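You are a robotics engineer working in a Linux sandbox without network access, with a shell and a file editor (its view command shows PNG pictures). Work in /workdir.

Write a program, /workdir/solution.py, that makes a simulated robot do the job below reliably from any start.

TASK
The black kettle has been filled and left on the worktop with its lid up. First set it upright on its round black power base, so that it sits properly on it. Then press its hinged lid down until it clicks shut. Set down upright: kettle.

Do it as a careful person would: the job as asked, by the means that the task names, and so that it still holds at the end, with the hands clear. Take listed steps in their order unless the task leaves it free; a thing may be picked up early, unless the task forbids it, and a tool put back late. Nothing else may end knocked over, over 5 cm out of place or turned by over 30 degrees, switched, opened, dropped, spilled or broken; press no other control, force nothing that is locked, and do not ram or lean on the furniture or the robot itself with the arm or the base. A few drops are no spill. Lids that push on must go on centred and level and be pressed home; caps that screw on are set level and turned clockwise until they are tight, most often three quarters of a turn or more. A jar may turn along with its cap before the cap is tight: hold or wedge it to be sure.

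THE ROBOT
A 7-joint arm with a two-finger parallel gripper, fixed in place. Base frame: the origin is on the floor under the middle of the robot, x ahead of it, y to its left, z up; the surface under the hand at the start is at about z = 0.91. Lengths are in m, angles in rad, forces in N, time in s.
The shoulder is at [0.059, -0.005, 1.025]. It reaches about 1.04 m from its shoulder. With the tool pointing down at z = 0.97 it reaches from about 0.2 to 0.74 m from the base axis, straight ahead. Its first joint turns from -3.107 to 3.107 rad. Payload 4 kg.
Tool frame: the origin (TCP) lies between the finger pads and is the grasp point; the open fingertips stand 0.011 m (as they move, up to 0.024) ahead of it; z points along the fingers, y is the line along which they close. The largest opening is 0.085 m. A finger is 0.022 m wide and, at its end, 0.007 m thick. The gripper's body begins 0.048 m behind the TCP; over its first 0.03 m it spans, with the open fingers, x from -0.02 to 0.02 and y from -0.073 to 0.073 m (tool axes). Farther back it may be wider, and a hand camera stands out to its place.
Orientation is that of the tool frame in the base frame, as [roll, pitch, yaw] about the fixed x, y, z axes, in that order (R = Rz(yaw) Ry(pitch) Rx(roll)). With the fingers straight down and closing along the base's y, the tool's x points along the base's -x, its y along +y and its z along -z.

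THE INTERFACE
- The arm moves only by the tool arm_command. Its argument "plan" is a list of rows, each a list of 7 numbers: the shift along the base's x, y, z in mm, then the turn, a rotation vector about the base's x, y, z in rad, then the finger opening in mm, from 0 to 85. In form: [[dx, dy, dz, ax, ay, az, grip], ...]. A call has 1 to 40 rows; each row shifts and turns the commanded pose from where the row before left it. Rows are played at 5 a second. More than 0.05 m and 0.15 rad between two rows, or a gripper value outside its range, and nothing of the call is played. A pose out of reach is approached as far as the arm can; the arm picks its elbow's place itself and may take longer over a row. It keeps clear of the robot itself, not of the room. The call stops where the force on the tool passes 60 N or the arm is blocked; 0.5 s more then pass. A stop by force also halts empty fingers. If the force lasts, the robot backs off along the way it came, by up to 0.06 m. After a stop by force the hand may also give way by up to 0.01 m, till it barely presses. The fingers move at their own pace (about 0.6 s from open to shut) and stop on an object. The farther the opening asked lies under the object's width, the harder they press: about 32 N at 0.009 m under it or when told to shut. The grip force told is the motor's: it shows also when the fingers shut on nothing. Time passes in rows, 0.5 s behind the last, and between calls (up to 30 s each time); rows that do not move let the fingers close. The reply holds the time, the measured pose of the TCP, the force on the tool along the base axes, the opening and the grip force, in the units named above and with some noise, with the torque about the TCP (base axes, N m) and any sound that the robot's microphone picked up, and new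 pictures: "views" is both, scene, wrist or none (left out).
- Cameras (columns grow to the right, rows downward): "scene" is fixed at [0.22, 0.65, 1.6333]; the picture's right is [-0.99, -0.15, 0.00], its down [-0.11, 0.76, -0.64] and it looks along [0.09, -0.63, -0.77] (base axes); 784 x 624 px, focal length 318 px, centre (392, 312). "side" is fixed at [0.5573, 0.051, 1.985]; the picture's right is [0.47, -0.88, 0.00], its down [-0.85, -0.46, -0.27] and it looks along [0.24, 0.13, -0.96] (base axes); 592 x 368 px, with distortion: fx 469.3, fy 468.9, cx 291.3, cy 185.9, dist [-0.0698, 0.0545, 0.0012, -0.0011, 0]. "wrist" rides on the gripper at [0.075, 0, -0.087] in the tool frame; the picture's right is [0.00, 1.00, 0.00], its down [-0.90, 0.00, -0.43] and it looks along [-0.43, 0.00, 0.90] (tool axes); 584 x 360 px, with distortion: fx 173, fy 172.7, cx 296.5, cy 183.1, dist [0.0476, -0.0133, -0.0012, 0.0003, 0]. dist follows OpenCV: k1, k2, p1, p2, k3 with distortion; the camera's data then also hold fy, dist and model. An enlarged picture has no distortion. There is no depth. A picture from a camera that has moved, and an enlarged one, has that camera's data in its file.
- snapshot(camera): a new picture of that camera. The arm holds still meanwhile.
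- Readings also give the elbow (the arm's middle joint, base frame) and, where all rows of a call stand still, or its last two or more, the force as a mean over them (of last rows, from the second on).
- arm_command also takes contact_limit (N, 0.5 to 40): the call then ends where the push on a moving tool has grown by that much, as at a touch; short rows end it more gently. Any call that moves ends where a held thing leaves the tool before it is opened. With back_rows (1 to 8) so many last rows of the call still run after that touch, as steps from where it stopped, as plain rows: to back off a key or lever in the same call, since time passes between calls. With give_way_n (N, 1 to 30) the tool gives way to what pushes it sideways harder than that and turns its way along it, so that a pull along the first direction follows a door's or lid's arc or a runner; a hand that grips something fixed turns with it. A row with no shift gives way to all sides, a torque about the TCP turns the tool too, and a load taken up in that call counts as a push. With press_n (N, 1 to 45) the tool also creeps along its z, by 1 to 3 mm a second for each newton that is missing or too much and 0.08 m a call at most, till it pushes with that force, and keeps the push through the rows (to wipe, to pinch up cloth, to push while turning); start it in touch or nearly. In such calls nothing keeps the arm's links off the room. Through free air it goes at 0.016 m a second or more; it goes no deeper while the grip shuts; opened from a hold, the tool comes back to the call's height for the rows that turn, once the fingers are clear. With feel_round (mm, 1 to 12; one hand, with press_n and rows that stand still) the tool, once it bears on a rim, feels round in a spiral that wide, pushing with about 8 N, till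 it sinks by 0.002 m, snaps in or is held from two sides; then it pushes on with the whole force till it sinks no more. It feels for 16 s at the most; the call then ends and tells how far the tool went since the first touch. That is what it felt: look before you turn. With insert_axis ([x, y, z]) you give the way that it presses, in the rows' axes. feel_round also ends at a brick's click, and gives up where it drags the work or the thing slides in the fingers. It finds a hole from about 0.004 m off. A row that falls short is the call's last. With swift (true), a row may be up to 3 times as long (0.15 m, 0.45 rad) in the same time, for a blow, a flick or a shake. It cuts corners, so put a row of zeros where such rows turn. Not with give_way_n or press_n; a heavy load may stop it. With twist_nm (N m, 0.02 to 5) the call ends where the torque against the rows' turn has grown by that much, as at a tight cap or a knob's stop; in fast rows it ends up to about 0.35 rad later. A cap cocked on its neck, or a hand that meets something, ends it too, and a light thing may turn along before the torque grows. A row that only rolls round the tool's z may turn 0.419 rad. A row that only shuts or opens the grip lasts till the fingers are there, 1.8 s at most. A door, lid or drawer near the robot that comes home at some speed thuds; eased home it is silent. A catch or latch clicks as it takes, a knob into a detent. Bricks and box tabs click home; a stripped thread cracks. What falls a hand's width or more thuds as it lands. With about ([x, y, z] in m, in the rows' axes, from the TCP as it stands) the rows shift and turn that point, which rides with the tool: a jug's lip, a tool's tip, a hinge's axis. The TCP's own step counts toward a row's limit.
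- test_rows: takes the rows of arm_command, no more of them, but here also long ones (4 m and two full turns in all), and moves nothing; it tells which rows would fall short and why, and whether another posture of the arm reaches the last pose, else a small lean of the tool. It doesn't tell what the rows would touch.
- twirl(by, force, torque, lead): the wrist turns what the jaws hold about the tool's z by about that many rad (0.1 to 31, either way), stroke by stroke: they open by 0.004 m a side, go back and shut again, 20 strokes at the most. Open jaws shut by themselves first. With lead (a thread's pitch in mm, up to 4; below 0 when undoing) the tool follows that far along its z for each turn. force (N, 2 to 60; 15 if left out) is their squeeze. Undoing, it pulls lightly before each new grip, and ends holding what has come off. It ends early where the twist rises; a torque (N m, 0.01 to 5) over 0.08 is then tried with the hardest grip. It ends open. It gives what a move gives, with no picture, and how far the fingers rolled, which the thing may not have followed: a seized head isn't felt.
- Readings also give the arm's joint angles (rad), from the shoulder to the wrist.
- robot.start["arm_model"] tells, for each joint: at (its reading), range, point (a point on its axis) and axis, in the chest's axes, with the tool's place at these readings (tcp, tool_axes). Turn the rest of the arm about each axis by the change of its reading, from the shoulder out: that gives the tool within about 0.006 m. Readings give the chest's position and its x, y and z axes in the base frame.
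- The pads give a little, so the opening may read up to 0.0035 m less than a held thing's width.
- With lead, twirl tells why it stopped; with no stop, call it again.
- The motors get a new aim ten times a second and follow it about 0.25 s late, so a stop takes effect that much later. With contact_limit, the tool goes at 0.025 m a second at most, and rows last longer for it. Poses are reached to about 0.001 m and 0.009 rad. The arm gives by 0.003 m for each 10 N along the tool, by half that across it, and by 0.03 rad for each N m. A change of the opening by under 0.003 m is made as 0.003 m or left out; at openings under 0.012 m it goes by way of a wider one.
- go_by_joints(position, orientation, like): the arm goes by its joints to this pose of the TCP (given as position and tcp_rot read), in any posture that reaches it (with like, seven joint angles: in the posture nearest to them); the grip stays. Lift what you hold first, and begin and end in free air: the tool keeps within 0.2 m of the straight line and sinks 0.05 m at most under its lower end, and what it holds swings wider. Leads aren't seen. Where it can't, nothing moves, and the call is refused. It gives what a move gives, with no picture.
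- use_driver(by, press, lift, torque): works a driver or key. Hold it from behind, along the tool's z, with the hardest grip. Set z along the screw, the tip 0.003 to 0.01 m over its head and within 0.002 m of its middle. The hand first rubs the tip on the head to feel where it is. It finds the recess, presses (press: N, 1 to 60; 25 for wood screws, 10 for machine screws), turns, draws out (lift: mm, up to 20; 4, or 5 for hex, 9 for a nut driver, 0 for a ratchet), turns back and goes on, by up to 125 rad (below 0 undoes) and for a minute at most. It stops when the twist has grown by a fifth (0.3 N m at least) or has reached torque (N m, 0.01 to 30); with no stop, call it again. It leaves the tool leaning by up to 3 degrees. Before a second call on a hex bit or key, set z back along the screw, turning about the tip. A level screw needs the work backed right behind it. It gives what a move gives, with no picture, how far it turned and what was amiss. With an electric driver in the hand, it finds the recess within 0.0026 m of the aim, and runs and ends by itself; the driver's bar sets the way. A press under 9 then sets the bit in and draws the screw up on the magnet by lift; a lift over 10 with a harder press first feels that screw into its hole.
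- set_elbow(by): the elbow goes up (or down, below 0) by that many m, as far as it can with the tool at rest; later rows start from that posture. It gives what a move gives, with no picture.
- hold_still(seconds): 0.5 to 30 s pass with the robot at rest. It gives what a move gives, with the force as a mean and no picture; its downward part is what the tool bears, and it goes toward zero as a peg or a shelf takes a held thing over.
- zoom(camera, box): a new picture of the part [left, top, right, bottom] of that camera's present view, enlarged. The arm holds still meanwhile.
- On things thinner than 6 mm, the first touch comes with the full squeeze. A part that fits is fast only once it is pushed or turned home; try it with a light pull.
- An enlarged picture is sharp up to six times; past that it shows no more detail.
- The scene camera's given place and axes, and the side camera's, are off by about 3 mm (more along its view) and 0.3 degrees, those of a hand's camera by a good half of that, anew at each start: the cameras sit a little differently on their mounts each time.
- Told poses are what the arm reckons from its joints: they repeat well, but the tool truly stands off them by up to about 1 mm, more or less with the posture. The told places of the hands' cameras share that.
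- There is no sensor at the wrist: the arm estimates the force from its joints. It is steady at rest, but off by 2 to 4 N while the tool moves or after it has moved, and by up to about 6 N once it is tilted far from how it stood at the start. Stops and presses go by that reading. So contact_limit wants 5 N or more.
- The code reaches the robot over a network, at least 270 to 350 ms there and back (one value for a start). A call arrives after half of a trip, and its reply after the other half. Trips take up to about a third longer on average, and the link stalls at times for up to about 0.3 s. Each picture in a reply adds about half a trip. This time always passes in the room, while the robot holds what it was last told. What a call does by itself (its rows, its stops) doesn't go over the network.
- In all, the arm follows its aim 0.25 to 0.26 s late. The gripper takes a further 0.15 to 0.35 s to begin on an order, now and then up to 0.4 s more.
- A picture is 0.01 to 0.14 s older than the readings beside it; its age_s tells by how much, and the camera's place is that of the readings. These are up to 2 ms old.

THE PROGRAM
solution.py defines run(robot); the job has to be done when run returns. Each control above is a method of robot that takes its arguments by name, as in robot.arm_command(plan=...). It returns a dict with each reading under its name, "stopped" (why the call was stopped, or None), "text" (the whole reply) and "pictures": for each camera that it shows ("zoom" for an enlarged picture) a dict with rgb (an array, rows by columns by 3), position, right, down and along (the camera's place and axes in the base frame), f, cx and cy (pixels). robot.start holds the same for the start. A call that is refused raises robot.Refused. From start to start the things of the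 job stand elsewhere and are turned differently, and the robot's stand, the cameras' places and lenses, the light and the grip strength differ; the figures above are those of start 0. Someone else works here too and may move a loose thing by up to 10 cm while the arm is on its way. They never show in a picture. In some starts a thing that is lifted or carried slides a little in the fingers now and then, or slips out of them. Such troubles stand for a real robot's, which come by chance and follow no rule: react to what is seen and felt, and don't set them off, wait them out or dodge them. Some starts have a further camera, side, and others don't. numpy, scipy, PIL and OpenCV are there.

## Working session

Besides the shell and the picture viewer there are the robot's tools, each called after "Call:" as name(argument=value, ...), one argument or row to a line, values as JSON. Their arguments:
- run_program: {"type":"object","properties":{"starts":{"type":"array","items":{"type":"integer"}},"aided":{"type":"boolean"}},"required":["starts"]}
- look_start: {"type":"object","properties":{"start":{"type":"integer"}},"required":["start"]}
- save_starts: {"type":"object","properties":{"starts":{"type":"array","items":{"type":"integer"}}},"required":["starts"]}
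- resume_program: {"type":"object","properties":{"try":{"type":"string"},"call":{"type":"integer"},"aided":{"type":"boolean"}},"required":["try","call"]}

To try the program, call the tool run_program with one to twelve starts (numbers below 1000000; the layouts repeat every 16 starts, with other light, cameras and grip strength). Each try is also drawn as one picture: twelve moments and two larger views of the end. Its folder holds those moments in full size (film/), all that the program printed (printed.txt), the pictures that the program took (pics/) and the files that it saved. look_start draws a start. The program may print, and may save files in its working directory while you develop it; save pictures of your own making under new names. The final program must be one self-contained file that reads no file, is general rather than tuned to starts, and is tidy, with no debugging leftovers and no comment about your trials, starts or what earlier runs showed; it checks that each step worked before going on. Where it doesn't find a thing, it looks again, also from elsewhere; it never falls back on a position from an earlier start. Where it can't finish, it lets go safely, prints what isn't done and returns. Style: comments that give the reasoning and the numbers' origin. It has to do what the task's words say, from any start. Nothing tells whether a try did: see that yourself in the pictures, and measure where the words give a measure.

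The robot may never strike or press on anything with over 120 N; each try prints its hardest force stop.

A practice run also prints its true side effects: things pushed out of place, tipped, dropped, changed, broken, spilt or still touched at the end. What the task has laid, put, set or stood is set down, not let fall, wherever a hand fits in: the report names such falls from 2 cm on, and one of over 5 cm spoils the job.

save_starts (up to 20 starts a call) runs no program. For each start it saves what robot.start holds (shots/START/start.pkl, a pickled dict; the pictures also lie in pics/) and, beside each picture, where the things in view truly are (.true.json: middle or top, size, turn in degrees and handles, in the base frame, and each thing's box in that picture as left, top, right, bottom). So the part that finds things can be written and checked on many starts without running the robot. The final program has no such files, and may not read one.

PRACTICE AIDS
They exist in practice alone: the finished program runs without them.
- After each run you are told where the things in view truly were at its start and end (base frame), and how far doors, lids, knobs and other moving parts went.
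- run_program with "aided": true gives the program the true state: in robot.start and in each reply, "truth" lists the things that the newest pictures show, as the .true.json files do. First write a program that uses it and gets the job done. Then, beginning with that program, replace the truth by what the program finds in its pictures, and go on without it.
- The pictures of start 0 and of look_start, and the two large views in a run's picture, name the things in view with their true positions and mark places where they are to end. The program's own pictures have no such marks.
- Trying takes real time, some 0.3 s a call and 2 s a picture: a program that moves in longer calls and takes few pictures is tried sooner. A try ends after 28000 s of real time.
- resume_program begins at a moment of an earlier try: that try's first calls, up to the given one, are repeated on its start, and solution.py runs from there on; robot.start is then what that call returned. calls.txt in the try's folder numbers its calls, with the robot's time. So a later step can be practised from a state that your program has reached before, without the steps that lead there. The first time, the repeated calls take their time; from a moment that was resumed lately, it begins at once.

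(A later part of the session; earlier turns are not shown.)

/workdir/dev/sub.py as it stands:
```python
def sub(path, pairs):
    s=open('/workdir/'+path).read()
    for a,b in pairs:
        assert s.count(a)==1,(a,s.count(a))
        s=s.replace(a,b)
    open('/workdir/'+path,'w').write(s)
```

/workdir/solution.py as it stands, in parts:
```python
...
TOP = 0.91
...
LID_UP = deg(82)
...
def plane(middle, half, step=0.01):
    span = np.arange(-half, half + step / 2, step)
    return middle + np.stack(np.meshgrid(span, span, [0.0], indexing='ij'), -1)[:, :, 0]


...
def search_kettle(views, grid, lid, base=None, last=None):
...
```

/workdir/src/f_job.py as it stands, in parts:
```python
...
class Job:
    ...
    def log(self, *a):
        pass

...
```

```bash
cd /workdir && cat src/c_view.py src/d_find.py
```

```text
def hand_parts(gap):
    g = 1000 * gap
    tip = 24.5 - 13.5 * (g / 85) ** 2.6
    parts = []
    for side in (-1, 1):
        pad = np.vstack([box((-11, 11), (g / 2, g / 2 + 7), [tip]),
                         box((-11, 11), (g / 2, g / 2 + 13), (tip - 7, tip - 38))])
        link = np.vstack([box((-w, w), [y], [z]) for w, y, z in (
            (19, g / 2, tip - 40), (13, g / 2 + 13, tip - 36), (13, g / 2 + 29, tip - 48),
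            (13, 62 + g / 12, -60 - 0.3 * g), (13, 40, -95), (19, 6, -80))])
        parts += [pad * [1, side, 1], link * [1, side, 1]]
    parts += [np.vstack([box((-20, 20), (-20, 20), [-48]), box((-30, 30), (-42, 42), (-80, -105))]),
              box((-54, -30), (-22, 22), (-122, -82)),
              np.vstack([box((64, 97), (-13, 13), (-112, -82)), box([30], (-8, 8), (-126, -114))]),
              box((30, 76), (-46, 46), (-170, -135)),
              np.vstack([ring(42, -100, 12), ring(42, -260, 12)])]
    return [p / 1000 for p in parts]


class View:
    def __init__(self, picture, mount_error, robot_parts):
        self.eye = np.array(picture['position'], float)
        self.axes = np.array([picture['right'], picture['down'], picture['along']], float)
        self.f = picture['f']
        self.centre = np.array([picture['cx'], picture['cy']], float) - 0.5
        self.mount_error = mount_error
        rgb = np.ascontiguousarray(picture['rgb'])
        if 'dist' in picture:
            (cx, cy), f = self.centre, self.f
            lens = np.array([[f, 0, cx], [0, picture.get('fy', f), cy], [0, 0, 1]])
            rgb = cv2.undistort(rgb, lens, np.array(picture['dist'], float), None,
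                                np.array([[f, 0, cx], [0, f, cy], [0, 0, 1]]))
        self.rgb = rgb
        hidden = ndimage.binary_opening(rgb.max(2) == 0, np.ones((3, 3))).astype(np.uint8) if 'dist' in picture else np.zeros(rgb.shape[:2], np.uint8)
        for part in robot_parts:
            if self.depth(part).max() > 0.01:
                cv2.fillConvexPoly(hidden, cv2.convexHull(self.project(part).astype(np.int32)), 1)
        hidden = cv2.dilate(hidden, np.ones((5, 5), np.uint8))
        self.log = np.log(cv2.GaussianBlur(rgb.astype(np.float32), (0, 0), 0.9) + 10)
        self.log[hidden > 0] = np.nan
        self.tone = self.log @ np.float32([2.0, 0.0, -1.3])

    def depth(self, points):
        return (points - self.eye) @ self.axes[2]

    def project(self, points):
        local = (points - self.eye) @ self.axes.T
        return self.centre + self.f * local[..., :2] / np.maximum(local[..., 2:], 0.005)

    def sample(self, pixels, image=None):
        image = self.tone if image is None else image
        flat = pixels.reshape(-1, 2)
        values = ndimage.map_coordinates(image, flat.T[::-1], order=1, cval=np.nan)
        return values.reshape(pixels.shape[:-1])


class Thing:
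    def __init__(self, parts, foot, axes):
        self.parts, self.foot, self.axes = parts, np.array(foot, float), axes
        self.pivot = np.zeros(3)
        self.support = 0.0

    def copy(self):
        return Thing(self.parts, self.foot, self.axes)

    def placed(self):
        return [p @ self.axes.T + self.foot for p in self.parts]

    @property
    def yaw(self):
        return bearing(self.axes[:, 0])

    @property
    def tilt(self):
        return np.arccos(min(1.0, self.axes[2, 2]))

    def pose(self, local):
        return self.foot + self.axes @ local[0], self.axes @ local[1]


def outline(view, things, spacing=0.005):
    hulls, found = [], []
    for index, thing in enumerate(things):
        for part in thing.placed():
            if view.depth(part).min() < 0.01:
                part = part[view.depth(part) > 0.01]
                if len(part) < 4:
                    continue
            pixels = view.project(part)
            a = cv2.convexHull(pixels.astype(np.float32), returnPoints=False)[:, 0]
            b = np.roll(a, -1)
            normal = unit((pixels[b] - pixels[a]) @ [[0, -1], [1, 0]] + 1e-9)
            hulls.append((normal, (normal * pixels[a]).sum(1)))
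            length = np.linalg.norm(pixels[b] - pixels[a], axis=1) * view.depth(part[a]) / view.f
            run = np.r_[0, np.cumsum(length)]
            at = np.arange(spacing / 2, run[-1], spacing)
            edge = np.searchsorted(run, at) - 1
            share = ((at - run[edge]) / length[edge])[:, None]
            found.append(np.column_stack([part[a[edge]] * (1 - share) + part[b[edge]] * share,
                                          normal[edge], np.full(len(edge), index)]))
    if not found:
        return np.zeros((0, 3)), np.zeros((0, 2)), np.zeros(0, int)
    found = np.vstack(found)
    points, normals = found[:, :3], found[:, 3:5]
    outside = view.project(points) + normals * (0.002 * view.f / view.depth(points))[:, None]
    keep = np.isfinite(view.sample(outside))
    for normal, offset in hulls:
        keep &= (outside @ normal.T - offset).max(1) > 0
    return points[keep], normals[keep], found[keep, 5].astype(int)


def find_edges(view, points, normals, reach):
    scale = view.f / view.depth(points)
    steps = np.linspace(-reach, reach, 25)
    half = np.maximum(1.0, scale * max(0.0008, reach / 10))[:, None, None] * normals[:, None]
    along = (0.0015 * scale)[:, None, None] * (normals @ [[0, 1], [-1, 0]])[:, None]
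    line = view.project(points)[:, None] + (scale[:, None] * steps)[..., None] * normals[:, None]
    rise = sum(view.sample(line + half + k * along) - view.sample(line - half + k * along) for k in (-1, 0, 1)) / 3
    rise = np.nan_to_num(np.maximum(rise, -0.4 * rise))
    peak = (rise[:, 1:-1] >= rise[:, :-2]) & (rise[:, 1:-1] > rise[:, 2:])
    best = 1 + (peak * rise[:, 1:-1] * np.exp(-(steps[1:-1] / reach) ** 2)).argmax(1)
    before, at, after = (rise[np.arange(len(best)), best + k] for k in (-1, 0, 1))
    offset = steps[best] + (steps[1] - steps[0]) * np.clip(0.5 * (after - before) / (2 * at - before - after + 1e-6), -0.5, 0.5)
    return offset, peak.any(1) * np.clip((at - 0.04) / 0.2, 0, 1)


def fit(things, slack, views, others=(), reaches=(0.012, 0.012, 0.008, 0.006, 0.004, 0.003, 0.003)):
    n = 6 * len(things)
    sigma = np.r_[np.ravel(slack), np.repeat([v.mount_error for v in views], 2)]
    moved = np.zeros(len(sigma))
    centres = [v.centre for v in views]
    for reach in reaches:
        rows, errors, strengths, owners, heights = [np.zeros((0, len(sigma)))], [[]], [[]], [[]], [[]]
        for k, view in enumerate(views):
            view.centre = centres[k] + view.f * moved[n + 2 * k:n + 2 * k + 2]
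            points, normals, owner = outline(view, [*things, *others])
            points, normals, owner = (a[owner < len(things)] for a in (points, normals, owner))
            if len(points):
                offset, strength = find_edges(view, points, normals, reach)
                depth = view.depth(points)
                slope = ((view.project(points) - view.centre) * normals).sum(1) / view.f
                outward = np.column_stack([normals, -slope]) @ view.axes
                row = np.zeros((len(points), len(sigma)))
                for i, thing in enumerate(things):
                    row[:, 6 * i:6 * i + 6] = (owner == i)[:, None] * np.hstack([outward, np.cross(points - thing.foot - thing.axes @ thing.pivot, outward)])
                row[:, n + 2 * k:n + 2 * k + 2] = normals * depth[:, None]
                rows.append(row), errors.append(offset), strengths.append(strength), owners.append(owner), heights.append(points[:, 2])
            view.centre = centres[k]
        rows, errors, strengths, owners, heights = map(np.concatenate, (rows, errors, strengths, owners, heights))
        step = np.zeros(len(sigma))
        for width in (reach, reach / 2, reach / 3, reach / 3):
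            weight = strengths / (1 + ((errors - rows @ step) / width) ** 2) ** 2 / 0.003 ** 2
            information = (rows.T * weight) @ rows + np.diag(sigma ** -2.0)
            step = np.linalg.solve(information, (rows.T * weight) @ errors - moved / sigma ** 2)
        moved += step
        for i, thing in enumerate(things):
            pivot = thing.foot + thing.axes @ thing.pivot + step[6 * i:6 * i + 3]
            thing.axes = turn(step[6 * i + 3:6 * i + 6]) @ thing.axes
            thing.foot = pivot - thing.axes @ thing.pivot
    agree = strengths * np.exp(-((errors - rows @ step) / 0.0015) ** 2)
    doubt = np.sqrt(np.diag(np.linalg.inv(information)))
    for i, thing in enumerate(things):
        thing.support = agree[owners == i].sum() / ((owners == i).sum() + 10)
        top = (owners == i) & (heights > thing.foot[2] + 0.235)
        thing.top_support = agree[top].sum() / (top.sum() + 3)
        thing.seen = (owners == i).sum()
        thing.doubt = doubt[6 * i:6 * i + 6]
    return moved[n:].reshape(-1, 2)


def best_fit(guesses, slack, views, others=(), **how):
    for guess in guesses:
        fit([guess], [slack], views, others, **how)
    return max(guesses, key=lambda guess: guess.support)


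STANDING = (0.05, 0.05, 1e-4, 1e-4, 1e-4, 0.5)
LYING = (0.05, 0.05, 1e-4, 1e-4, 1e-4, 1e-4)
RAISED = (0.02, 0.02, 0.003, 0.04, 0.04, 0.2)
FINE = (0.008, 0.006, 0.005, 0.004, 0.003, 0.003)


def kettle_at(foot, yaw, lid, base=None):
    away = 1.0 if base is None else apart(foot, base.foot)
    height, axes = 0.0, turn(yaw * UP)
    if away < 0.09:
        height = SEAT if away < 0.011 else RIM
    elif away < 0.166:
        tilt = np.arctan2(RIM, away - 0.01)
        height, axes = 0.078 * np.sin(tilt), turn(tilt * level(bearing(foot - base.foot) + np.pi / 2)) @ axes
    return Thing(kettle_parts(lid), np.r_[foot[:2], TOP + height], axes)


def refit(kettle, views, base):
    if kettle.foot[2] < TOP + 0.001:
        return fit([kettle], [STANDING], views)
    return fit([kettle], [RAISED], views, [base], reaches=FINE)


def contrast(view, inside, outside):
    rise = view.sample(view.project(outside)) - view.sample(view.project(inside))
    return np.nan_to_num(np.clip(rise, -0.3, 0.4)) * (view.depth(inside) > 0.02)


def plane(middle, half, step=0.01):
    span = np.arange(-half, half + step / 2, step)
    return middle + np.stack(np.meshgrid(span, span, [0.0], indexing='ij'), -1)[:, :, 0]


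def likely_places(views, profile, grid, count):
    angle, radius, height = np.array(profile, float).T
    score = 0
    for view in views:
        places = grid[..., None, :]
        outward = level(bearing(view.eye - places) + deg(angle))
        edge = places + radius[:, None] * outward + height[:, None] * UP
        sight = unit(view.eye - edge)
        across = 0.011 * unit(outward - sight * (outward * sight).sum(-1, keepdims=True))
        score = score + contrast(view, edge - across, edge + across).mean(-1)
    peaks = np.argwhere(score == ndimage.maximum_filter(score, 7))
    return grid[tuple(peaks[np.argsort(-score[tuple(peaks.T)])[:count]].T)]


def search_base(views, grid, others=()):
    profile = [(a, 0.09, 0.023 * (abs(a) > 90)) for a in range(-180, 180, 15)]
    found = [Thing(base_parts(), place, np.eye(3)) for place in likely_places(views, profile, grid, 5)]
    return best_fit(found, LYING, views, others)


def best_match(views, candidates, shifts, width):
    tried = []
    for thing in candidates:
        score = np.zeros(len(shifts))
        for view in views:
            points, normals, _ = outline(view, [thing], 1.7 * width)
            moved, across = points + shifts[:, None], width * normals @ view.axes[:2]
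            score += contrast(view, moved - across, moved + across).sum(1) / (len(points) + 10)
        thing.foot = thing.foot + shifts[score.argmax()]
        tried.append((score.max(), thing))
    return max(tried, key=lambda pair: pair[0])[1]


def search_kettle(views, grid, lid, base=None, last=None):
    profile = [(a, 0.079 - 0.1 * z, z) for a in (-90, 90) for z in np.linspace(0.02, 0.18, 7)]
    profile += [(a, 0.078, 0) for a in range(-60, 61, 20)] + [(a, 0.06, 0.196) for a in range(120, 241, 30)]
    shifts = box(*[np.linspace(-0.02, 0.02, 9)] * 2, [0])
    if base is not None:
        grid = grid + RIM * UP * (apart(grid, base.foot) < 0.13)[..., None]
    found = [best_match(views, [kettle_at(place, yaw, lid, base) for yaw in deg(np.arange(0, 360, 10))], shifts, 0.006)
             for place in likely_places(views, profile, grid, 3)]
    if last is not None:
        found.append(kettle_at(last.foot, last.yaw, lid, base))
    for kettle in found:
        refit(kettle, views, base)
    return max(found, key=lambda kettle: kettle.support)


def cord_on_seat(view, base):
    grid = plane(base.foot + SEAT * UP, 0.07, 0.001)
    edges = ndimage.gaussian_gradient_magnitude(view.sample(view.project(grid), view.log[..., 1]), 1.2)
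    points = grid[(apart(grid, base.foot) < 0.06) & (edges > 0.04)]
    if len(points) < 300:
        return None
    near = points[apart(points, 0) <= np.median(apart(points, 0))]
    return near.mean(0), np.cross(UP, np.linalg.eigh(np.cov(points.T))[1][:, -1])


class Worktop:
    def __init__(self, views, base, kettle):
        grid = plane(base.foot, 0.6)
        self.corner = grid[0, 0]
        away = np.linalg.norm(grid - base.foot, axis=-1)
        votes = np.zeros(away.shape)
        for view in views:
            pixels = view.project(grid)
            red, green, blue = (view.sample(pixels, view.log[..., k]) for k in range(3))
            covered = np.zeros(view.tone.shape, np.uint8)
            for part in kettle.placed():
                cv2.fillConvexPoly(covered, cv2.convexHull(view.project(part).astype(np.int32)), 1)
            seen = np.isfinite(red) & (view.depth(grid) > 0.05) & (view.sample(pixels, covered.astype(np.float32)) == 0)
            look = np.stack([red, red - green, green - blue], -1)
            usual = look[seen & (away > 0.1) & (away < 0.25)]
            if len(usual) > 200:
                for k in (0, 1):
                    usual = usual[usual[:, k] >= np.median(usual[:, k])]
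                off = look - np.median(usual, 0)
                votes += seen * np.where((off[..., 0] > -0.55) & (off[..., 2] - off[..., 1] < 0.13), 1, -1)
        free = (votes > 0) | (away < 0.1) | (np.linalg.norm((grid - kettle.foot)[..., :2], axis=-1) < 0.14)
        free = ndimage.median_filter(free, 5)
        self.room = 0.01 * (ndimage.distance_transform_edt(free) - ndimage.distance_transform_edt(~free))

    def clearance(self, points):
        cells = (points - self.corner)[..., :2] / 0.01
        return ndimage.map_coordinates(self.room, np.moveaxis(cells, -1, 0), order=1, mode='nearest')
```

```bash
cd /workdir && cat src/e_arm.py
```

```text
def aim(azimuth, pitch, roll=0.0):
    forward = level(azimuth) * np.cos(pitch) - UP * np.sin(pitch)
    across = level(azimuth - np.pi / 2)
    return np.column_stack([np.cross(across, forward), across, forward]) @ turn(roll * UP)


class Arm:
    def __init__(self, robot):
        self.robot, self.reading, self.grip, self.clicked = robot, robot.start, 85, False
        model = robot.start['arm_model']
        shoulder, elbow, wrist = np.array(model['point'])[[1, 3, 5]]
        self.shoulder = shoulder + robot.start['chest position']
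        self.upper, self.fore, self.hand = map(np.linalg.norm, (elbow - shoulder, wrist - elbow, model['tcp'] - wrist))
        self.cameras = {name: View(robot.start['pictures'][name], 0, []) for name in ('wrist', 'scene')}
        self.scene_skew, self.scene_error = np.zeros(2), 0.007
        self.eye = (self.cameras['wrist'].eye - self.tcp) @ self.axes
        self.eye_axes = self.cameras['wrist'].axes @ self.axes

    @property
    def tcp(self):
        return np.array(self.reading['position'])

    @property
    def axes(self):
        return Rotation.from_euler('xyz', self.reading['tcp_rot']).as_matrix()

    @property
    def force(self):
        return np.array(self.reading['force'])

    def call(self, control, **arguments):
        reply = getattr(self.robot, control)(**arguments)
        self.reading = {**self.reading, **reply}
        self.clicked |= any(line.startswith('heard') and 'click' in line for line in reply['text'].splitlines())
        return reply

    def posture(self, tcp, axes, elbow_out=0.0):
        reach = tcp - self.hand * axes[:, 2] - self.shoulder
        length = np.linalg.norm(reach)
        if not 0.262 < length < self.upper + self.fore - 0.008:
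            return None
        elbow = np.arccos((length ** 2 - self.upper ** 2 - self.fore ** 2) / (2 * self.upper * self.fore))
        lean = np.arccos(reach[2] / length) - np.arcsin(self.fore * np.sin(elbow) / length)
        upper = turn(elbow_out * reach / length) @ turn(bearing(reach) * UP) @ turn([0, lean, 0])
        shoulder = Rotation.from_matrix(upper).as_euler('ZYZ') * [1, 1, -1] if elbow_out else (bearing(reach), lean, 0)
        rest = turn([0, -elbow, 0]) @ upper.T @ axes @ turn(np.pi * UP)
        wrists = [(np.arctan2(-s * rest[1, 2], s * rest[0, 2]), s * np.arccos(np.clip(rest[2, 2], -1, 1)),
                   np.arctan2(-s * rest[2, 1], -s * rest[2, 0])) for s in (1, -1)]
        wrist = min(wrists, key=lambda w: w[0] ** 2 + w[2] ** 2)
        return np.r_[shoulder, elbow, wrist] if abs(wrist[1]) < 1.8 else None

    def reaches(self, poses):
        return all(self.posture(*pose) is not None for pose in poses)

    def move(self, *poses, speed=0.15, grip=None, rest=1, **guard):
        self.grip = self.grip if grip is None else grip
        rows, (tcp, axes) = [], (self.tcp, self.axes)
        for next_tcp, next_axes in poses:
            shift, spin = next_tcp - tcp, turn_between(axes, next_axes)
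            count = int(max(np.linalg.norm(shift), np.linalg.norm(spin) / 4) / (speed / 5)) + 1
            rows += [[*(1000 * shift / count).tolist(), *(spin / count).tolist(), self.grip]] * count
            tcp, axes = next_tcp, next_axes
        rows += [[0, 0, 0, 0, 0, 0, self.grip]] * rest
        return not any(self.call('arm_command', plan=rows[i:i + 40], **guard)['stopped'] for i in range(0, len(rows), 40))

    def shift(self, by, **how):
        return self.move((self.tcp + by, self.axes), **how)

        self.move(grip=opening, rest=6)

    def swing(self, tcp, axes, elbow_out=0.0):
        like = self.posture(tcp, axes, elbow_out)
        if like is None:
            return False
        stops = [(tcp, axes, like)]
        if abs(like - self.reading['joint angles'])[[2, 4]].max() > 1.4:
            heading = bearing(self.tcp + tcp)
            straight = 0.5 * level(heading) + 1.28 * UP, aim(heading, deg(13))
            stops.insert(0, (*straight, self.posture(*straight) * [1, 1, 0, 1, 0, 0, 0]))
        for position, orientation, joints in stops:
            try:
                if self.call('go_by_joints', position=position.tolist(), like=joints.tolist(),
                             orientation=Rotation.from_matrix(orientation).as_euler('xyz').tolist())['stopped']:
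                    return False
            except self.robot.Refused:
                continue
        return self.at(tcp, axes)

    def at(self, tcp, axes):
        return np.linalg.norm(self.tcp - tcp) < 0.02 and np.linalg.norm(turn_between(self.axes, axes)) < 0.1

    def view(self, camera, around=None, radius=0.0):
        lens = self.cameras[camera]
        if camera == 'wrist':
            lens.eye, lens.axes = self.tcp + self.axes @ self.eye, self.eye_axes @ self.axes.T
        if around is None:
            picture = self.call('snapshot', camera=camera)['pictures'][camera]
        else:
            size = lens.rgb.shape[1::-1]
            pixels = lens.project(around + radius * BALL)
            low, high = np.clip(pixels.min(0), 0, size), np.clip(pixels.max(0), 0, size)
            if (high - low).min() < 20:
                return []
            picture = self.call('zoom', camera=camera, box=[int(x) for x in (*low, *high)])['pictures']['zoom']
        parts = [part @ self.axes.T + self.tcp for part in hand_parts(self.reading['finger_gap'])]
        if camera == 'wrist':
            return [View(picture, 0.005, parts[:5])]
        joints = [self.tcp - self.hand * self.axes[:, 2], np.array(self.reading['elbow']), self.shoulder]
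        parts += [np.vstack([a + 0.065 * BALL, b + 0.065 * BALL]) for a, b in zip(joints, joints[1:])]
        view = View(picture, self.scene_error, parts)
        view.centre += view.f * self.scene_skew
        return [view]

    def views(self, around=None, radius=0.0):
        return self.view('wrist', around, radius) + self.view('scene', around, radius)
```

```bash
cd /workdir && cat src/f_job.py
```

```text
HIGH = 1.28
FAR = 0.86
OVERLAP = 0.17
CARRY = RIM + 0.015
SWEEP = RIM + 0.004
GRIP_POINT = np.array([0.1255, 0, 0.10])
BAR_LEAN = deg(1.4)
LIFT = (GRIP_POINT + 0.003 * aim(deg(-90), deg(30))[:, 2], aim(deg(-90), deg(30), deg(-35)))
LIFT_ENTRY = (LIFT[0], aim(deg(-90), deg(30), deg(-15)))
PRESS_AXES = aim(deg(-90), deg(25))
PRESS = (np.array([-0.013, -0.006, 0.228]) + PRESS_AXES @ (0.011, 0, -0.024), PRESS_AXES)
HELD = (0.002, 0.002, 0.008, 0.02, 0.02, 0.15)
NUDGED = (0.008, 0.008, *LYING[2:])


class Unfinished(Exception):
    pass


def backed(pose, by=0.09):
    return pose[0] - by * level(bearing(pose[1][:, 2])), pose[1]


def behind_lid(angle, off):
    axes = aim(deg(-90), deg(20))
    return HINGE + turn([0, angle, 0]) @ (-0.08, 0.025, off) - 0.024 * axes[:, 2], axes


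def upright(place, yaw, height=0.0):
    return Thing([], np.r_[place[:2], TOP + height], turn(yaw * UP))


def leg(start, end, step=0.02):
    spin = ((end.yaw - bearing(end.foot)) % (2 * np.pi) - (start.yaw - bearing(start.foot)) % (2 * np.pi)
            + bearing(end.foot) - bearing(start.foot))
    count = int(max(apart(start.foot, end.foot), 0.15 * abs(spin)) / step) + 1
    return [upright(start.foot + s * (end.foot - start.foot), start.yaw + s * spin, end.foot[2] - TOP)
            for s in np.arange(1, count + 1) / count]


class Job:
    def __init__(self, robot):
        self.arm = Arm(robot)
        self.kettle = self.base = self.worktop = self.cord = self.hold = self.kettle_views = None
        self.lid, self.placings, self.presses = LID_UP, 0, 0

    def log(self, *a):
        pass

    def overhead(self, tcp, axes):
        outward = level(bearing(tcp))
        askew = wrap(bearing(axes[:, 2]) - bearing(tcp))
        options = [(abs(radius - apart(tcp, 0)) + 0.15 * abs(share * askew), radius, share)
                   for radius in np.arange(0.38, 0.621, 0.02) for share in (0, 0.15, 0.3, 0.5)]
        for _, radius, share in sorted(options):
            pose = radius * outward + HIGH * UP, turn(-share * askew * UP) @ axes
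            if self.arm.reaches([pose]):
                return pose
        raise Unfinished('the arm cannot get above the kettle')

    def rise(self):
        arm = self.arm
        if arm.tcp[2] < HIGH - 0.02 and not arm.move(self.overhead(arm.tcp, arm.axes)):
            raise Unfinished('the way up is blocked')

    def overlook(self, target, aside=0.0):
        self.rise()
        poses = []
        for farther in (0, 0.06):
            tcp = (np.clip(apart(target, 0) - 0.3, 0.42, 0.62) + farther) * level(bearing(target) + aside) + HIGH * UP
            sight = target - tcp - 0.1 * UP
            pitch = np.clip(np.arctan2(-sight[2], apart(sight, 0) + 0.05) - deg(15), deg(25), deg(50))
            poses.append((tcp, aim(bearing(sight), pitch)))
        if not (any(self.arm.swing(*pose) for pose in poses) or self.arm.move(poses[0])):
            raise Unfinished('the arm cannot get to where it would look from')

    def draw_in(self):
        arm = self.arm
        inward = 0.33 * level(bearing(arm.tcp))
        arm.move((inward + arm.tcp[2] * UP, arm.axes), (inward + HIGH * UP, arm.axes))

    def survey(self):
        grid = plane(np.array([0.3, 0, TOP]), 0.9)
        views = []
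        for direction in deg([-10, -55, 35, -100, 80]):
            self.overlook(0.75 * level(direction) + TOP * UP)
            views = views[:-1] + self.arm.views()
            self.kettle = search_kettle(views, grid, self.lid)
            self.base = search_base(views, grid, [self.kettle])
            self.log('survey')
            if min(self.kettle.support, self.base.support) > 0.25:
                return
        raise Unfinished('the kettle or its base is nowhere in sight')

    def find_kettle(self):
        middle = self.kettle.foot + 0.13 * UP
        for aside in (0, 0.35, -0.35):
            self.overlook(middle, aside)
            views = self.arm.views(middle, 0.3)
            for lid in (LID_UP, 0.0):
                kettle = search_kettle(views, plane(np.r_[middle[:2], TOP], 0.15), lid, self.base, self.kettle)
                self.log('find', lid, kettle.support, kettle.top_support)
                if kettle.top_support > 0.2:
                    break
            if kettle.support > 0.35:
                self.kettle, self.lid, self.kettle_views = kettle, lid, views
                self.arm.clicked &= not lid
                self.log('kettle')
                return True
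        return False

    def find_base(self):
        arm, kettle = self.arm, self.kettle
        for aside in (0.3, 0, -0.3) if apart(kettle.foot, self.base.foot) < OVERLAP else (0, -0.3, 0.3):
            self.overlook(self.base.foot, aside)
            wide = arm.views()
            base = search_base(wide, plane(self.base.foot, 0.15), [kettle])
            covered = apart(kettle.foot, base.foot) < OVERLAP
            views = arm.views((kettle.foot + base.foot) / 2 + 0.12 * UP, 0.24) if covered else arm.views(base.foot, 0.14)
            if covered:
                pairs = [(kettle.copy(), guess) for guess in (base, self.base.copy())]
                for pair in pairs:
                    fit(pair, [RAISED, LYING], views + self.kettle_views, reaches=FINE)
                kettle, base = max(pairs, key=lambda pair: pair[0].support + pair[1].support)
            else:
                fit([base], [LYING], views, [kettle])
            if base.support > 0.3:
                self.kettle, self.base, self.worktop = kettle, base, Worktop(wide + wide[:1], base, kettle)
                self.cord = None if covered else cord_on_seat(views[0], base)
                self.log('base')
                return True
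            self.log('no base', base.support)
        return False

    def look(self):
        if not (self.kettle and self.find_kettle() and self.find_base()):
            self.survey()
            if not (self.find_kettle() and self.find_base()):
                raise Unfinished('the kettle or its base cannot be made out')

    def seated(self):
        lean = 6 if self.placings > 1 else 1.5 if self.lid else 2.8
        return apart(self.kettle.foot, self.base.foot) < 0.011 and self.kettle.tilt < deg(lean)

    def still_there(self):
        arm, kettle = self.arm, self.kettle
        seen = kettle.copy()
        skews = refit(seen, arm.views(kettle.foot + 0.13 * UP, 0.2), self.base)
        if seen.support < 0.3 or apart(seen.foot, kettle.foot) > 0.015:
            self.log('moved', seen.support, (seen.foot - kettle.foot) * 1000)
            return False
        kettle.foot, kettle.axes, kettle.support = seen.foot, seen.axes, seen.support
        arm.scene_skew, arm.scene_error = arm.scene_skew + skews[-1], 0.002
        self.log('ready')
        return True

    def liftable(self, kettle):
        grasp = kettle.pose(LIFT)
        return self.arm.reaches([grasp, backed(grasp)])

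    def get_ready(self, pose, opening, elbow_out=0.0):
        arm = self.arm
        ready = backed(self.kettle.pose(pose))
        self.rise()
        above = self.overhead(*ready)
        if not (arm.swing(*above, elbow_out) or arm.swing(*above) or arm.move(above) and arm.at(*above)):
            raise Unfinished('the arm cannot get above the kettle')
        return arm.move(ready, grip=opening) and self.still_there()

    def approach(self, grasp, opening, elbow_out=0.0):
        arm, kettle = self.arm, self.kettle
        if not self.get_ready(grasp, opening, elbow_out):
            return False
        if arm.move(backed(kettle.pose(grasp), 0.05), rest=0) and arm.move(kettle.pose(grasp), contact_limit=8):
            return True
        arm.move(backed(kettle.pose(grasp)))
        return False

    def withdraw(self):
        arm = self.arm
        arm.move(backed((arm.tcp, arm.axes)), speed=0.06)
        self.rise()

    def plan_swivel(self):
        kettle = self.kettle
        pivot = kettle.foot - 0.02 * level(kettle.yaw)
        start = (kettle.yaw - bearing(kettle.foot)) % (2 * np.pi)

        def swung(angle):
            return upright(pivot + 0.02 * level(kettle.yaw + angle), kettle.yaw + angle, kettle.foot[2] - TOP)

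        angles = np.arange(0, 2 * np.pi, deg(5)) - start
        margin = ndimage.distance_transform_edt([self.liftable(swung(a)) for a in angles])
        if not margin.any():
            raise Unfinished('the kettle stands out of reach')
        goal = min(angles[margin >= min(5, margin.max())], key=abs)
        steps = np.linspace(0, goal, int(abs(goal) / deg(8)) + 2)
        best = (np.inf, None, None)
        for side in deg(np.arange(-90, 101, 10)):
            for pitch in deg([25, 40, 50]):
                axes = turn([0, -BAR_LEAN, 0]) @ aim(np.pi + side, pitch)
                grasp, poses, last = (GRIP_POINT - 0.006 * axes[:, 2], axes), [], None
                for angle in steps:
                    pose = swung(angle).pose(grasp)
                    joints = self.arm.posture(*pose)
                    if joints is None or not self.arm.reaches([backed(pose)]) or last is not None and abs(joints - last).max() > 0.6:
                        break
                    poses.append(pose)
                    last = joints
                if len(poses) > 1:
                    askew = max(abs(wrap(bearing(p[1][:, 2]) - bearing(kettle.foot))) for p in poses)
                    cost = 3 * abs(goal - steps[len(poses) - 1]) + askew + 2 * max(0, abs(side) - deg(70)) + abs(pitch - deg(40))
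                    best = min(best, (cost, grasp, [swung(a) for a in steps[1:len(poses)]]), key=lambda plan: plan[0])
        if best[1] is None:
            raise Unfinished('the handle points where the arm cannot reach it')
        return best[1:]

    def swivel(self):
        arm, kettle = self.arm, self.kettle
        grasp, way = self.plan_swivel()
        self.log('swivel', np.degrees(wrap(way[-1].yaw - kettle.yaw)), np.degrees(wrap(bearing(grasp[1][:, 2]) - np.pi)), np.degrees(np.arcsin(-grasp[1][2, 2])))
        planned = kettle.foot
        if not self.approach(grasp, 42):
            return
        arm.set_grip(15)
        if 0.018 < arm.reading['finger_gap'] < 0.028:
            arm.move(*[(tcp + kettle.foot - planned, axes) for tcp, axes in (k.pose(grasp) for k in way)], speed=0.1)
            kettle.foot, kettle.axes = way[-1].foot, way[-1].axes
        self.log('swivelled')
        arm.set_grip(42)
        self.withdraw()

    def plan_route(self):
        base = self.base
        outward = bearing(base.foot)
        extent = np.vstack([ring(0.078, 0, 16), 0.125 * level(deg([-60.0])), [(0.137, 0, 0), (0.16, -0.02, 0), (0.18, 0.06, 0), (0.16, 0.12, 0)]])
        height = CARRY if self.cord is None else SWEEP
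        best = (np.inf, None)
        for yaw in outward + deg(np.arange(80, 151, 5)):
            goal = upright(base.foot, yaw, height)
            if not (self.liftable(goal) and self.arm.reaches([goal.pose(behind_lid(LID_UP, 0.045)), goal.pose(PRESS)])):
                continue
            for entry in outward + np.pi + deg(np.arange(-90, 41, 10)):
                for bend in deg([0, -25, 25, -50, 50]):
                    via = upright(base.foot + 0.06 * level(entry + bend), yaw, height)
                    gate = upright(via.foot + 0.15 * level(entry), yaw, CARRY)
                    way = leg(self.kettle, gate, 0.04) + leg(gate, via, 0.04) + leg(via, goal, 0.04)
                    room = self.worktop.clearance(np.array([k.foot + extent @ k.axes.T for k in way]))
                    cost = 0.1 * (np.clip(0.04 - room, 0, 0.08) ** 2).sum() + 1e-3 * (yaw - outward - deg(115)) ** 2 + 1e-4 * bend ** 2
                    if self.cord is not None:
                        aside = np.array([k.foot - self.cord[0] for k in way[-6:-2]]) @ self.cord[1]
                        cost += 2 * min((np.maximum(0.055 - side * aside, 0) ** 2).mean() for side in (-1, 1))
                    best = min(best, (cost, [gate, via, goal]), key=lambda plan: plan[0])
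        if best[1] is None:
            raise Unfinished('the base stands out of reach')
        gate, via, goal = best[1]
        if self.cord is None:
            return gate, via, goal
        side = np.sign(wrap(bearing(via.foot - base.foot) - outward))
        return gate, via, upright(base.foot + 0.024 * level(outward + side * deg(57)), goal.yaw, height), goal

    @property
    def holding(self):
        return self.hold is not None and self.arm.reading['grip_force'] > 6 and self.arm.reading['finger_gap'] > 0.039

    def follow(self):
        kettle, arm = self.kettle, self.arm
        kettle.axes = arm.axes @ self.hold[1].T
        kettle.foot = arm.tcp - kettle.axes @ self.hold[0]

    def check_hold(self):
        kettle, base, arm = self.kettle, self.base, self.arm
        self.follow()
        if not self.holding:
            self.log('lost')
            return False
        views = arm.view('scene', (kettle.foot + base.foot) / 2 + 0.12 * UP, 0.2 + apart(kettle.foot, base.foot) / 3)
        pinch = arm.tcp + arm.axes @ LIFT[1].T @ (GRIP_POINT - LIFT[0])
        pivot = np.array([GRIP_POINT[0], 0, self.hold[0][2]])
        swung = [turn(angle * UP) @ kettle.axes for angle in deg(np.arange(-30, 31, 2))]
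        guesses = [Thing(kettle.parts, pinch - axes @ pivot, axes) for axes in (kettle.axes, *swung)]
        guesses = guesses[0], best_match(views, guesses[1:], box([0], [0], np.arange(-0.03, 0.007, 0.003)), 0.003)
        for guess in guesses:
            guess.pivot = pivot
        seen = best_fit(guesses, HELD, views, reaches=FINE[1:])
        if seen.support > 0.3:
            kettle.foot, kettle.axes = seen.foot, seen.axes
            self.hold = (arm.tcp - kettle.foot) @ kettle.axes, kettle.axes.T @ arm.axes
        kettle.support = seen.support
        nudged = best_fit([base.copy()], NUDGED, views, [kettle])
        if nudged.support > 0.3:
            base.foot = nudged.foot
        base.support, base.seen = nudged.support, nudged.seen
        self.base_gone = seen.support > 0.3 and nudged.support < 0.2 and nudged.seen > 25
        self.log('hold')
        slid, swung = self.hold[0][2] - LIFT[0][2], np.linalg.norm(turn_between(LIFT[1], self.hold[1]))
        return seen.support > 0.2 and slid < 0.03 and swung < deg(35) and not self.base_gone

    def carry(self, goal, hop):
        arm, kettle, height = self.arm, self.kettle, goal.foot[2] - TOP
        way = leg(kettle, goal)
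        for part in np.array_split(way, -(-len(way) // hop)):
            if goal.foot[2] - kettle.foot[2] > 0.008 or kettle.tilt > deg(4):
                arm.move(upright(kettle.foot, kettle.yaw, height).pose(self.hold), speed=0.03, rest=3)
                if not self.check_hold():
                    return False
            arm.move(*[k.pose(self.hold) for k in (upright(kettle.foot, kettle.yaw, height), *part)], speed=0.04, rest=3)
            if not self.check_hold():
                return False
        return True

    def place(self):
        arm, kettle, base = self.arm, self.kettle, self.base
        gate, *inward = self.plan_route()
        self.log('route', *[np.r_[(k.foot - base.foot)[:2] * 1000, np.degrees(k.yaw)].astype(int) for k in (gate, *inward[:-1])], self.cord is not None)
        planned, askew = base.foot, apart(kettle.foot, base.foot) < OVERLAP
        if not self.approach(LIFT_ENTRY, 47, deg(55) * (apart(base.foot, 0) > FAR)):
            return
        arm.move(kettle.pose(LIFT), grip=49, rest=3, speed=0.1)
        arm.set_grip(39)
        self.hold, self.base_gone, picked = LIFT, False, upright(kettle.foot, kettle.yaw, CARRY)
        arm.shift((TOP + CARRY - kettle.foot[2]) * UP, speed=0.02, rest=3)

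        def shifted(stop):
            return upright(stop.foot + base.foot - planned, stop.yaw, stop.foot[2] - TOP)

        over = (self.check_hold() and self.carry(gate, 3) and not askew
                and all(self.carry(shifted(stop), 2) for stop in inward))
        near = 0.003 if self.cord is None else 0.006
        for _ in range(2):
            if over and (apart(kettle.foot, base.foot) > near or kettle.tilt > deg(1)):
                over = self.carry(upright(base.foot, kettle.yaw, SWEEP), 2)
        self.placings += over
        if self.holding:
            back = [shifted(gate)] * bool(0.05 * (not self.base_gone) < apart(kettle.foot, base.foot) < OVERLAP)
            for stop in back + [picked] * bool(self.base_gone and not askew):
                arm.move(*[k.pose(self.hold) for k in leg(kettle, stop)], speed=0.04)
                self.follow()
        self.put_down()

    def put_down(self):
        arm = self.arm
        if self.holding:
            arm.shift(-0.06 * UP, speed=0.01, contact_limit=9)
        self.follow()
        self.log('down')
        self.hold = None
        arm.set_grip(max(49, 1000 * arm.reading['finger_gap'] + 4))
        unrolled = arm.tcp, arm.axes @ LIFT[1].T @ LIFT_ENTRY[1]
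        if not arm.move(unrolled, speed=0.1, grip=47):
            arm.move(unrolled, speed=0.1)
        self.withdraw()

    def shut_lid(self):
        arm, kettle = self.arm, self.kettle
        if self.presses == 3:
            raise Unfinished('the lid does not click shut')
        start = behind_lid(LID_UP, 0.045) if self.lid else (PRESS[0] + 0.05 * UP, PRESS[1])
        if not self.get_ready(start, 0):
            return
        self.presses += 1
        knob, axes = kettle.pose(PRESS)
        arm.move(kettle.pose(start), speed=0.1)
        if self.lid:
            arm.move(*[kettle.pose(behind_lid(deg(a), 0.022)) for a in (82, 70, 60, 50, 40, 30)], speed=0.03, contact_limit=10)
        self.log('pushed')
        arm.move((knob + 0.015 * UP, axes), speed=0.05, rest=3)
        rest = arm.force[2]
        arm.shift(-0.03 * UP, speed=0.01, contact_limit=6)
        depth = 0.0
        while not arm.clicked and arm.force[2] - rest < 46 and arm.tcp[2] > knob[2] - 0.03 and depth < 0.07:
            arm.shift(-0.003 * UP, speed=0.01, rest=2)
            depth += 0.003
        self.log('pressed', arm.clicked, (arm.tcp[2] - knob[2]) * 1000, arm.force[2] - rest, depth * 1000)
        arm.shift((depth + 0.03) * UP, speed=0.05)
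        arm.move(backed((arm.tcp, arm.axes), 0.2))


def run(robot):
    job = Job(robot)
    try:
        job.draw_in()
        for _ in range(12):
            job.look()
            if not job.seated():
                job.place() if job.liftable(job.kettle) else job.swivel()
            elif job.lid or not job.arm.clicked:
                job.shut_lid()
            else:
                print('Done; lean %.1f' % np.degrees(job.kettle.tilt))
                return
        raise Unfinished('too many attempts')
    except (Unfinished, robot.Refused) as why:
        if job.hold is not None:
            job.put_down()
        print('Not done:', why)
```

```bash
cd /workdir && cp -r src src_v4 && cat dev/sub.py && cat dev/brief.py && cat dev/show.sh && python3 - <<'E'
exec(open('dev/sub.py').read())
sub('src/f_job.py',[("""            for lid in (LID_UP, 0.0):
                kettle = search_kettle(views, plane(np.r_[middle[:2], TOP], 0.15), lid, self.base, self.kettle)
                self.log('find', lid, kettle.support, kettle.top_support)
                if kettle.top_support > 0.2:
                    break
            if kettle.support > 0.35:
""","""            grid = plane(np.r_[middle[:2], TOP], 0.15)
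            up, down = (search_kettle(views, grid, lid, self.base, self.kettle) for lid in (LID_UP, 0.0))
            self.log('find', up.support, up.top_support, down.support)
            kettle, lid = (up, LID_UP) if up.top_support + 2 * (up.support - down.support) > 0.12 else (down, 0.0)
            if kettle.support > 0.3:
""")])
E
sh dev/build.sh; tail -5 solution.py
```

```text
def sub(path, pairs):
    s=open('/workdir/'+path).read()
    for a,b in pairs:
        assert s.count(a)==1,(a,s.count(a))
        s=s.replace(a,b)
    open('/workdir/'+path,'w').write(s)
import sys,glob,re
for pat in sys.argv[1:]:
  for d in sorted(glob.glob(f'/workdir/runs/{pat}*')):
    L=open(d+'/log.txt').read().splitlines(); out=[]; holds=0
    for i,l in enumerate(L):
        w=l.split()
        if not w or w[0]=='swing': continue
        if w[0]=='STOP':
            if 'as much as was asked' not in l: out.append('STOP(%s)'%l.split(':')[1][:22])
        elif w[0]=='REFUSED': out.append('R')
        elif w[0].startswith('heard'): out.append(' '.join(w[1:]))
        elif w[1]=='hold': holds+=1; out.append('h')
        elif w[1] in('find','kettle','ready'): out.append(w[1][0])
        elif w[1] in('down','base'):
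            m=re.search(r'k-b(\[[^]]*\])',l); t=re.search(r'T k-b(\[[^]]*\]) ln(\[[^]]*\])',l); s=re.search(r' s([\d.]+) B s([\d.]+)',l); ln=re.search(r' ln(\[[^]]*\])',l)
            out.append('%s@%.0f%s'%(w[1],float(w[0]),re.sub(r'\s+',' ',m[1]+ln[1]+(' T'+t[1]+t[2] if t else '')).replace('[ ','[')))
        elif w[1] in ('survey','swivelled','pushed'): out.append(w[1])
        else: out.append(' '.join(w[1:]))
    print('==',d.split('/')[-1],re.sub(r'(h )+',lambda m:'h%d '%(len(m[0])//2),' '.join(out)),open(d+'/printed.txt').read().strip())
# usage: show.sh RUN [pattern]
for d in /workdir/runs/$1*; do echo "== $d"; sed -E 's/ k-b\[[^]]*\] \|/ |/; s/  +/ /g; s/\[ /[/g; s/ lid82//; s/K \[[^]]*\] //; s/ ln\[[^]]*\] s/ s/' $d/log.txt $d/printed.txt 2>/dev/null | grep -E "${2:-.}" | cut -c1-170; done
_run = run
def run(robot):
    try: _run(robot)
    finally:
        _pk.dump(_SAVED, open('data.pkl', 'wb')); open('log.txt', 'w').write('\n'.join(_LOG) + '\n')
```

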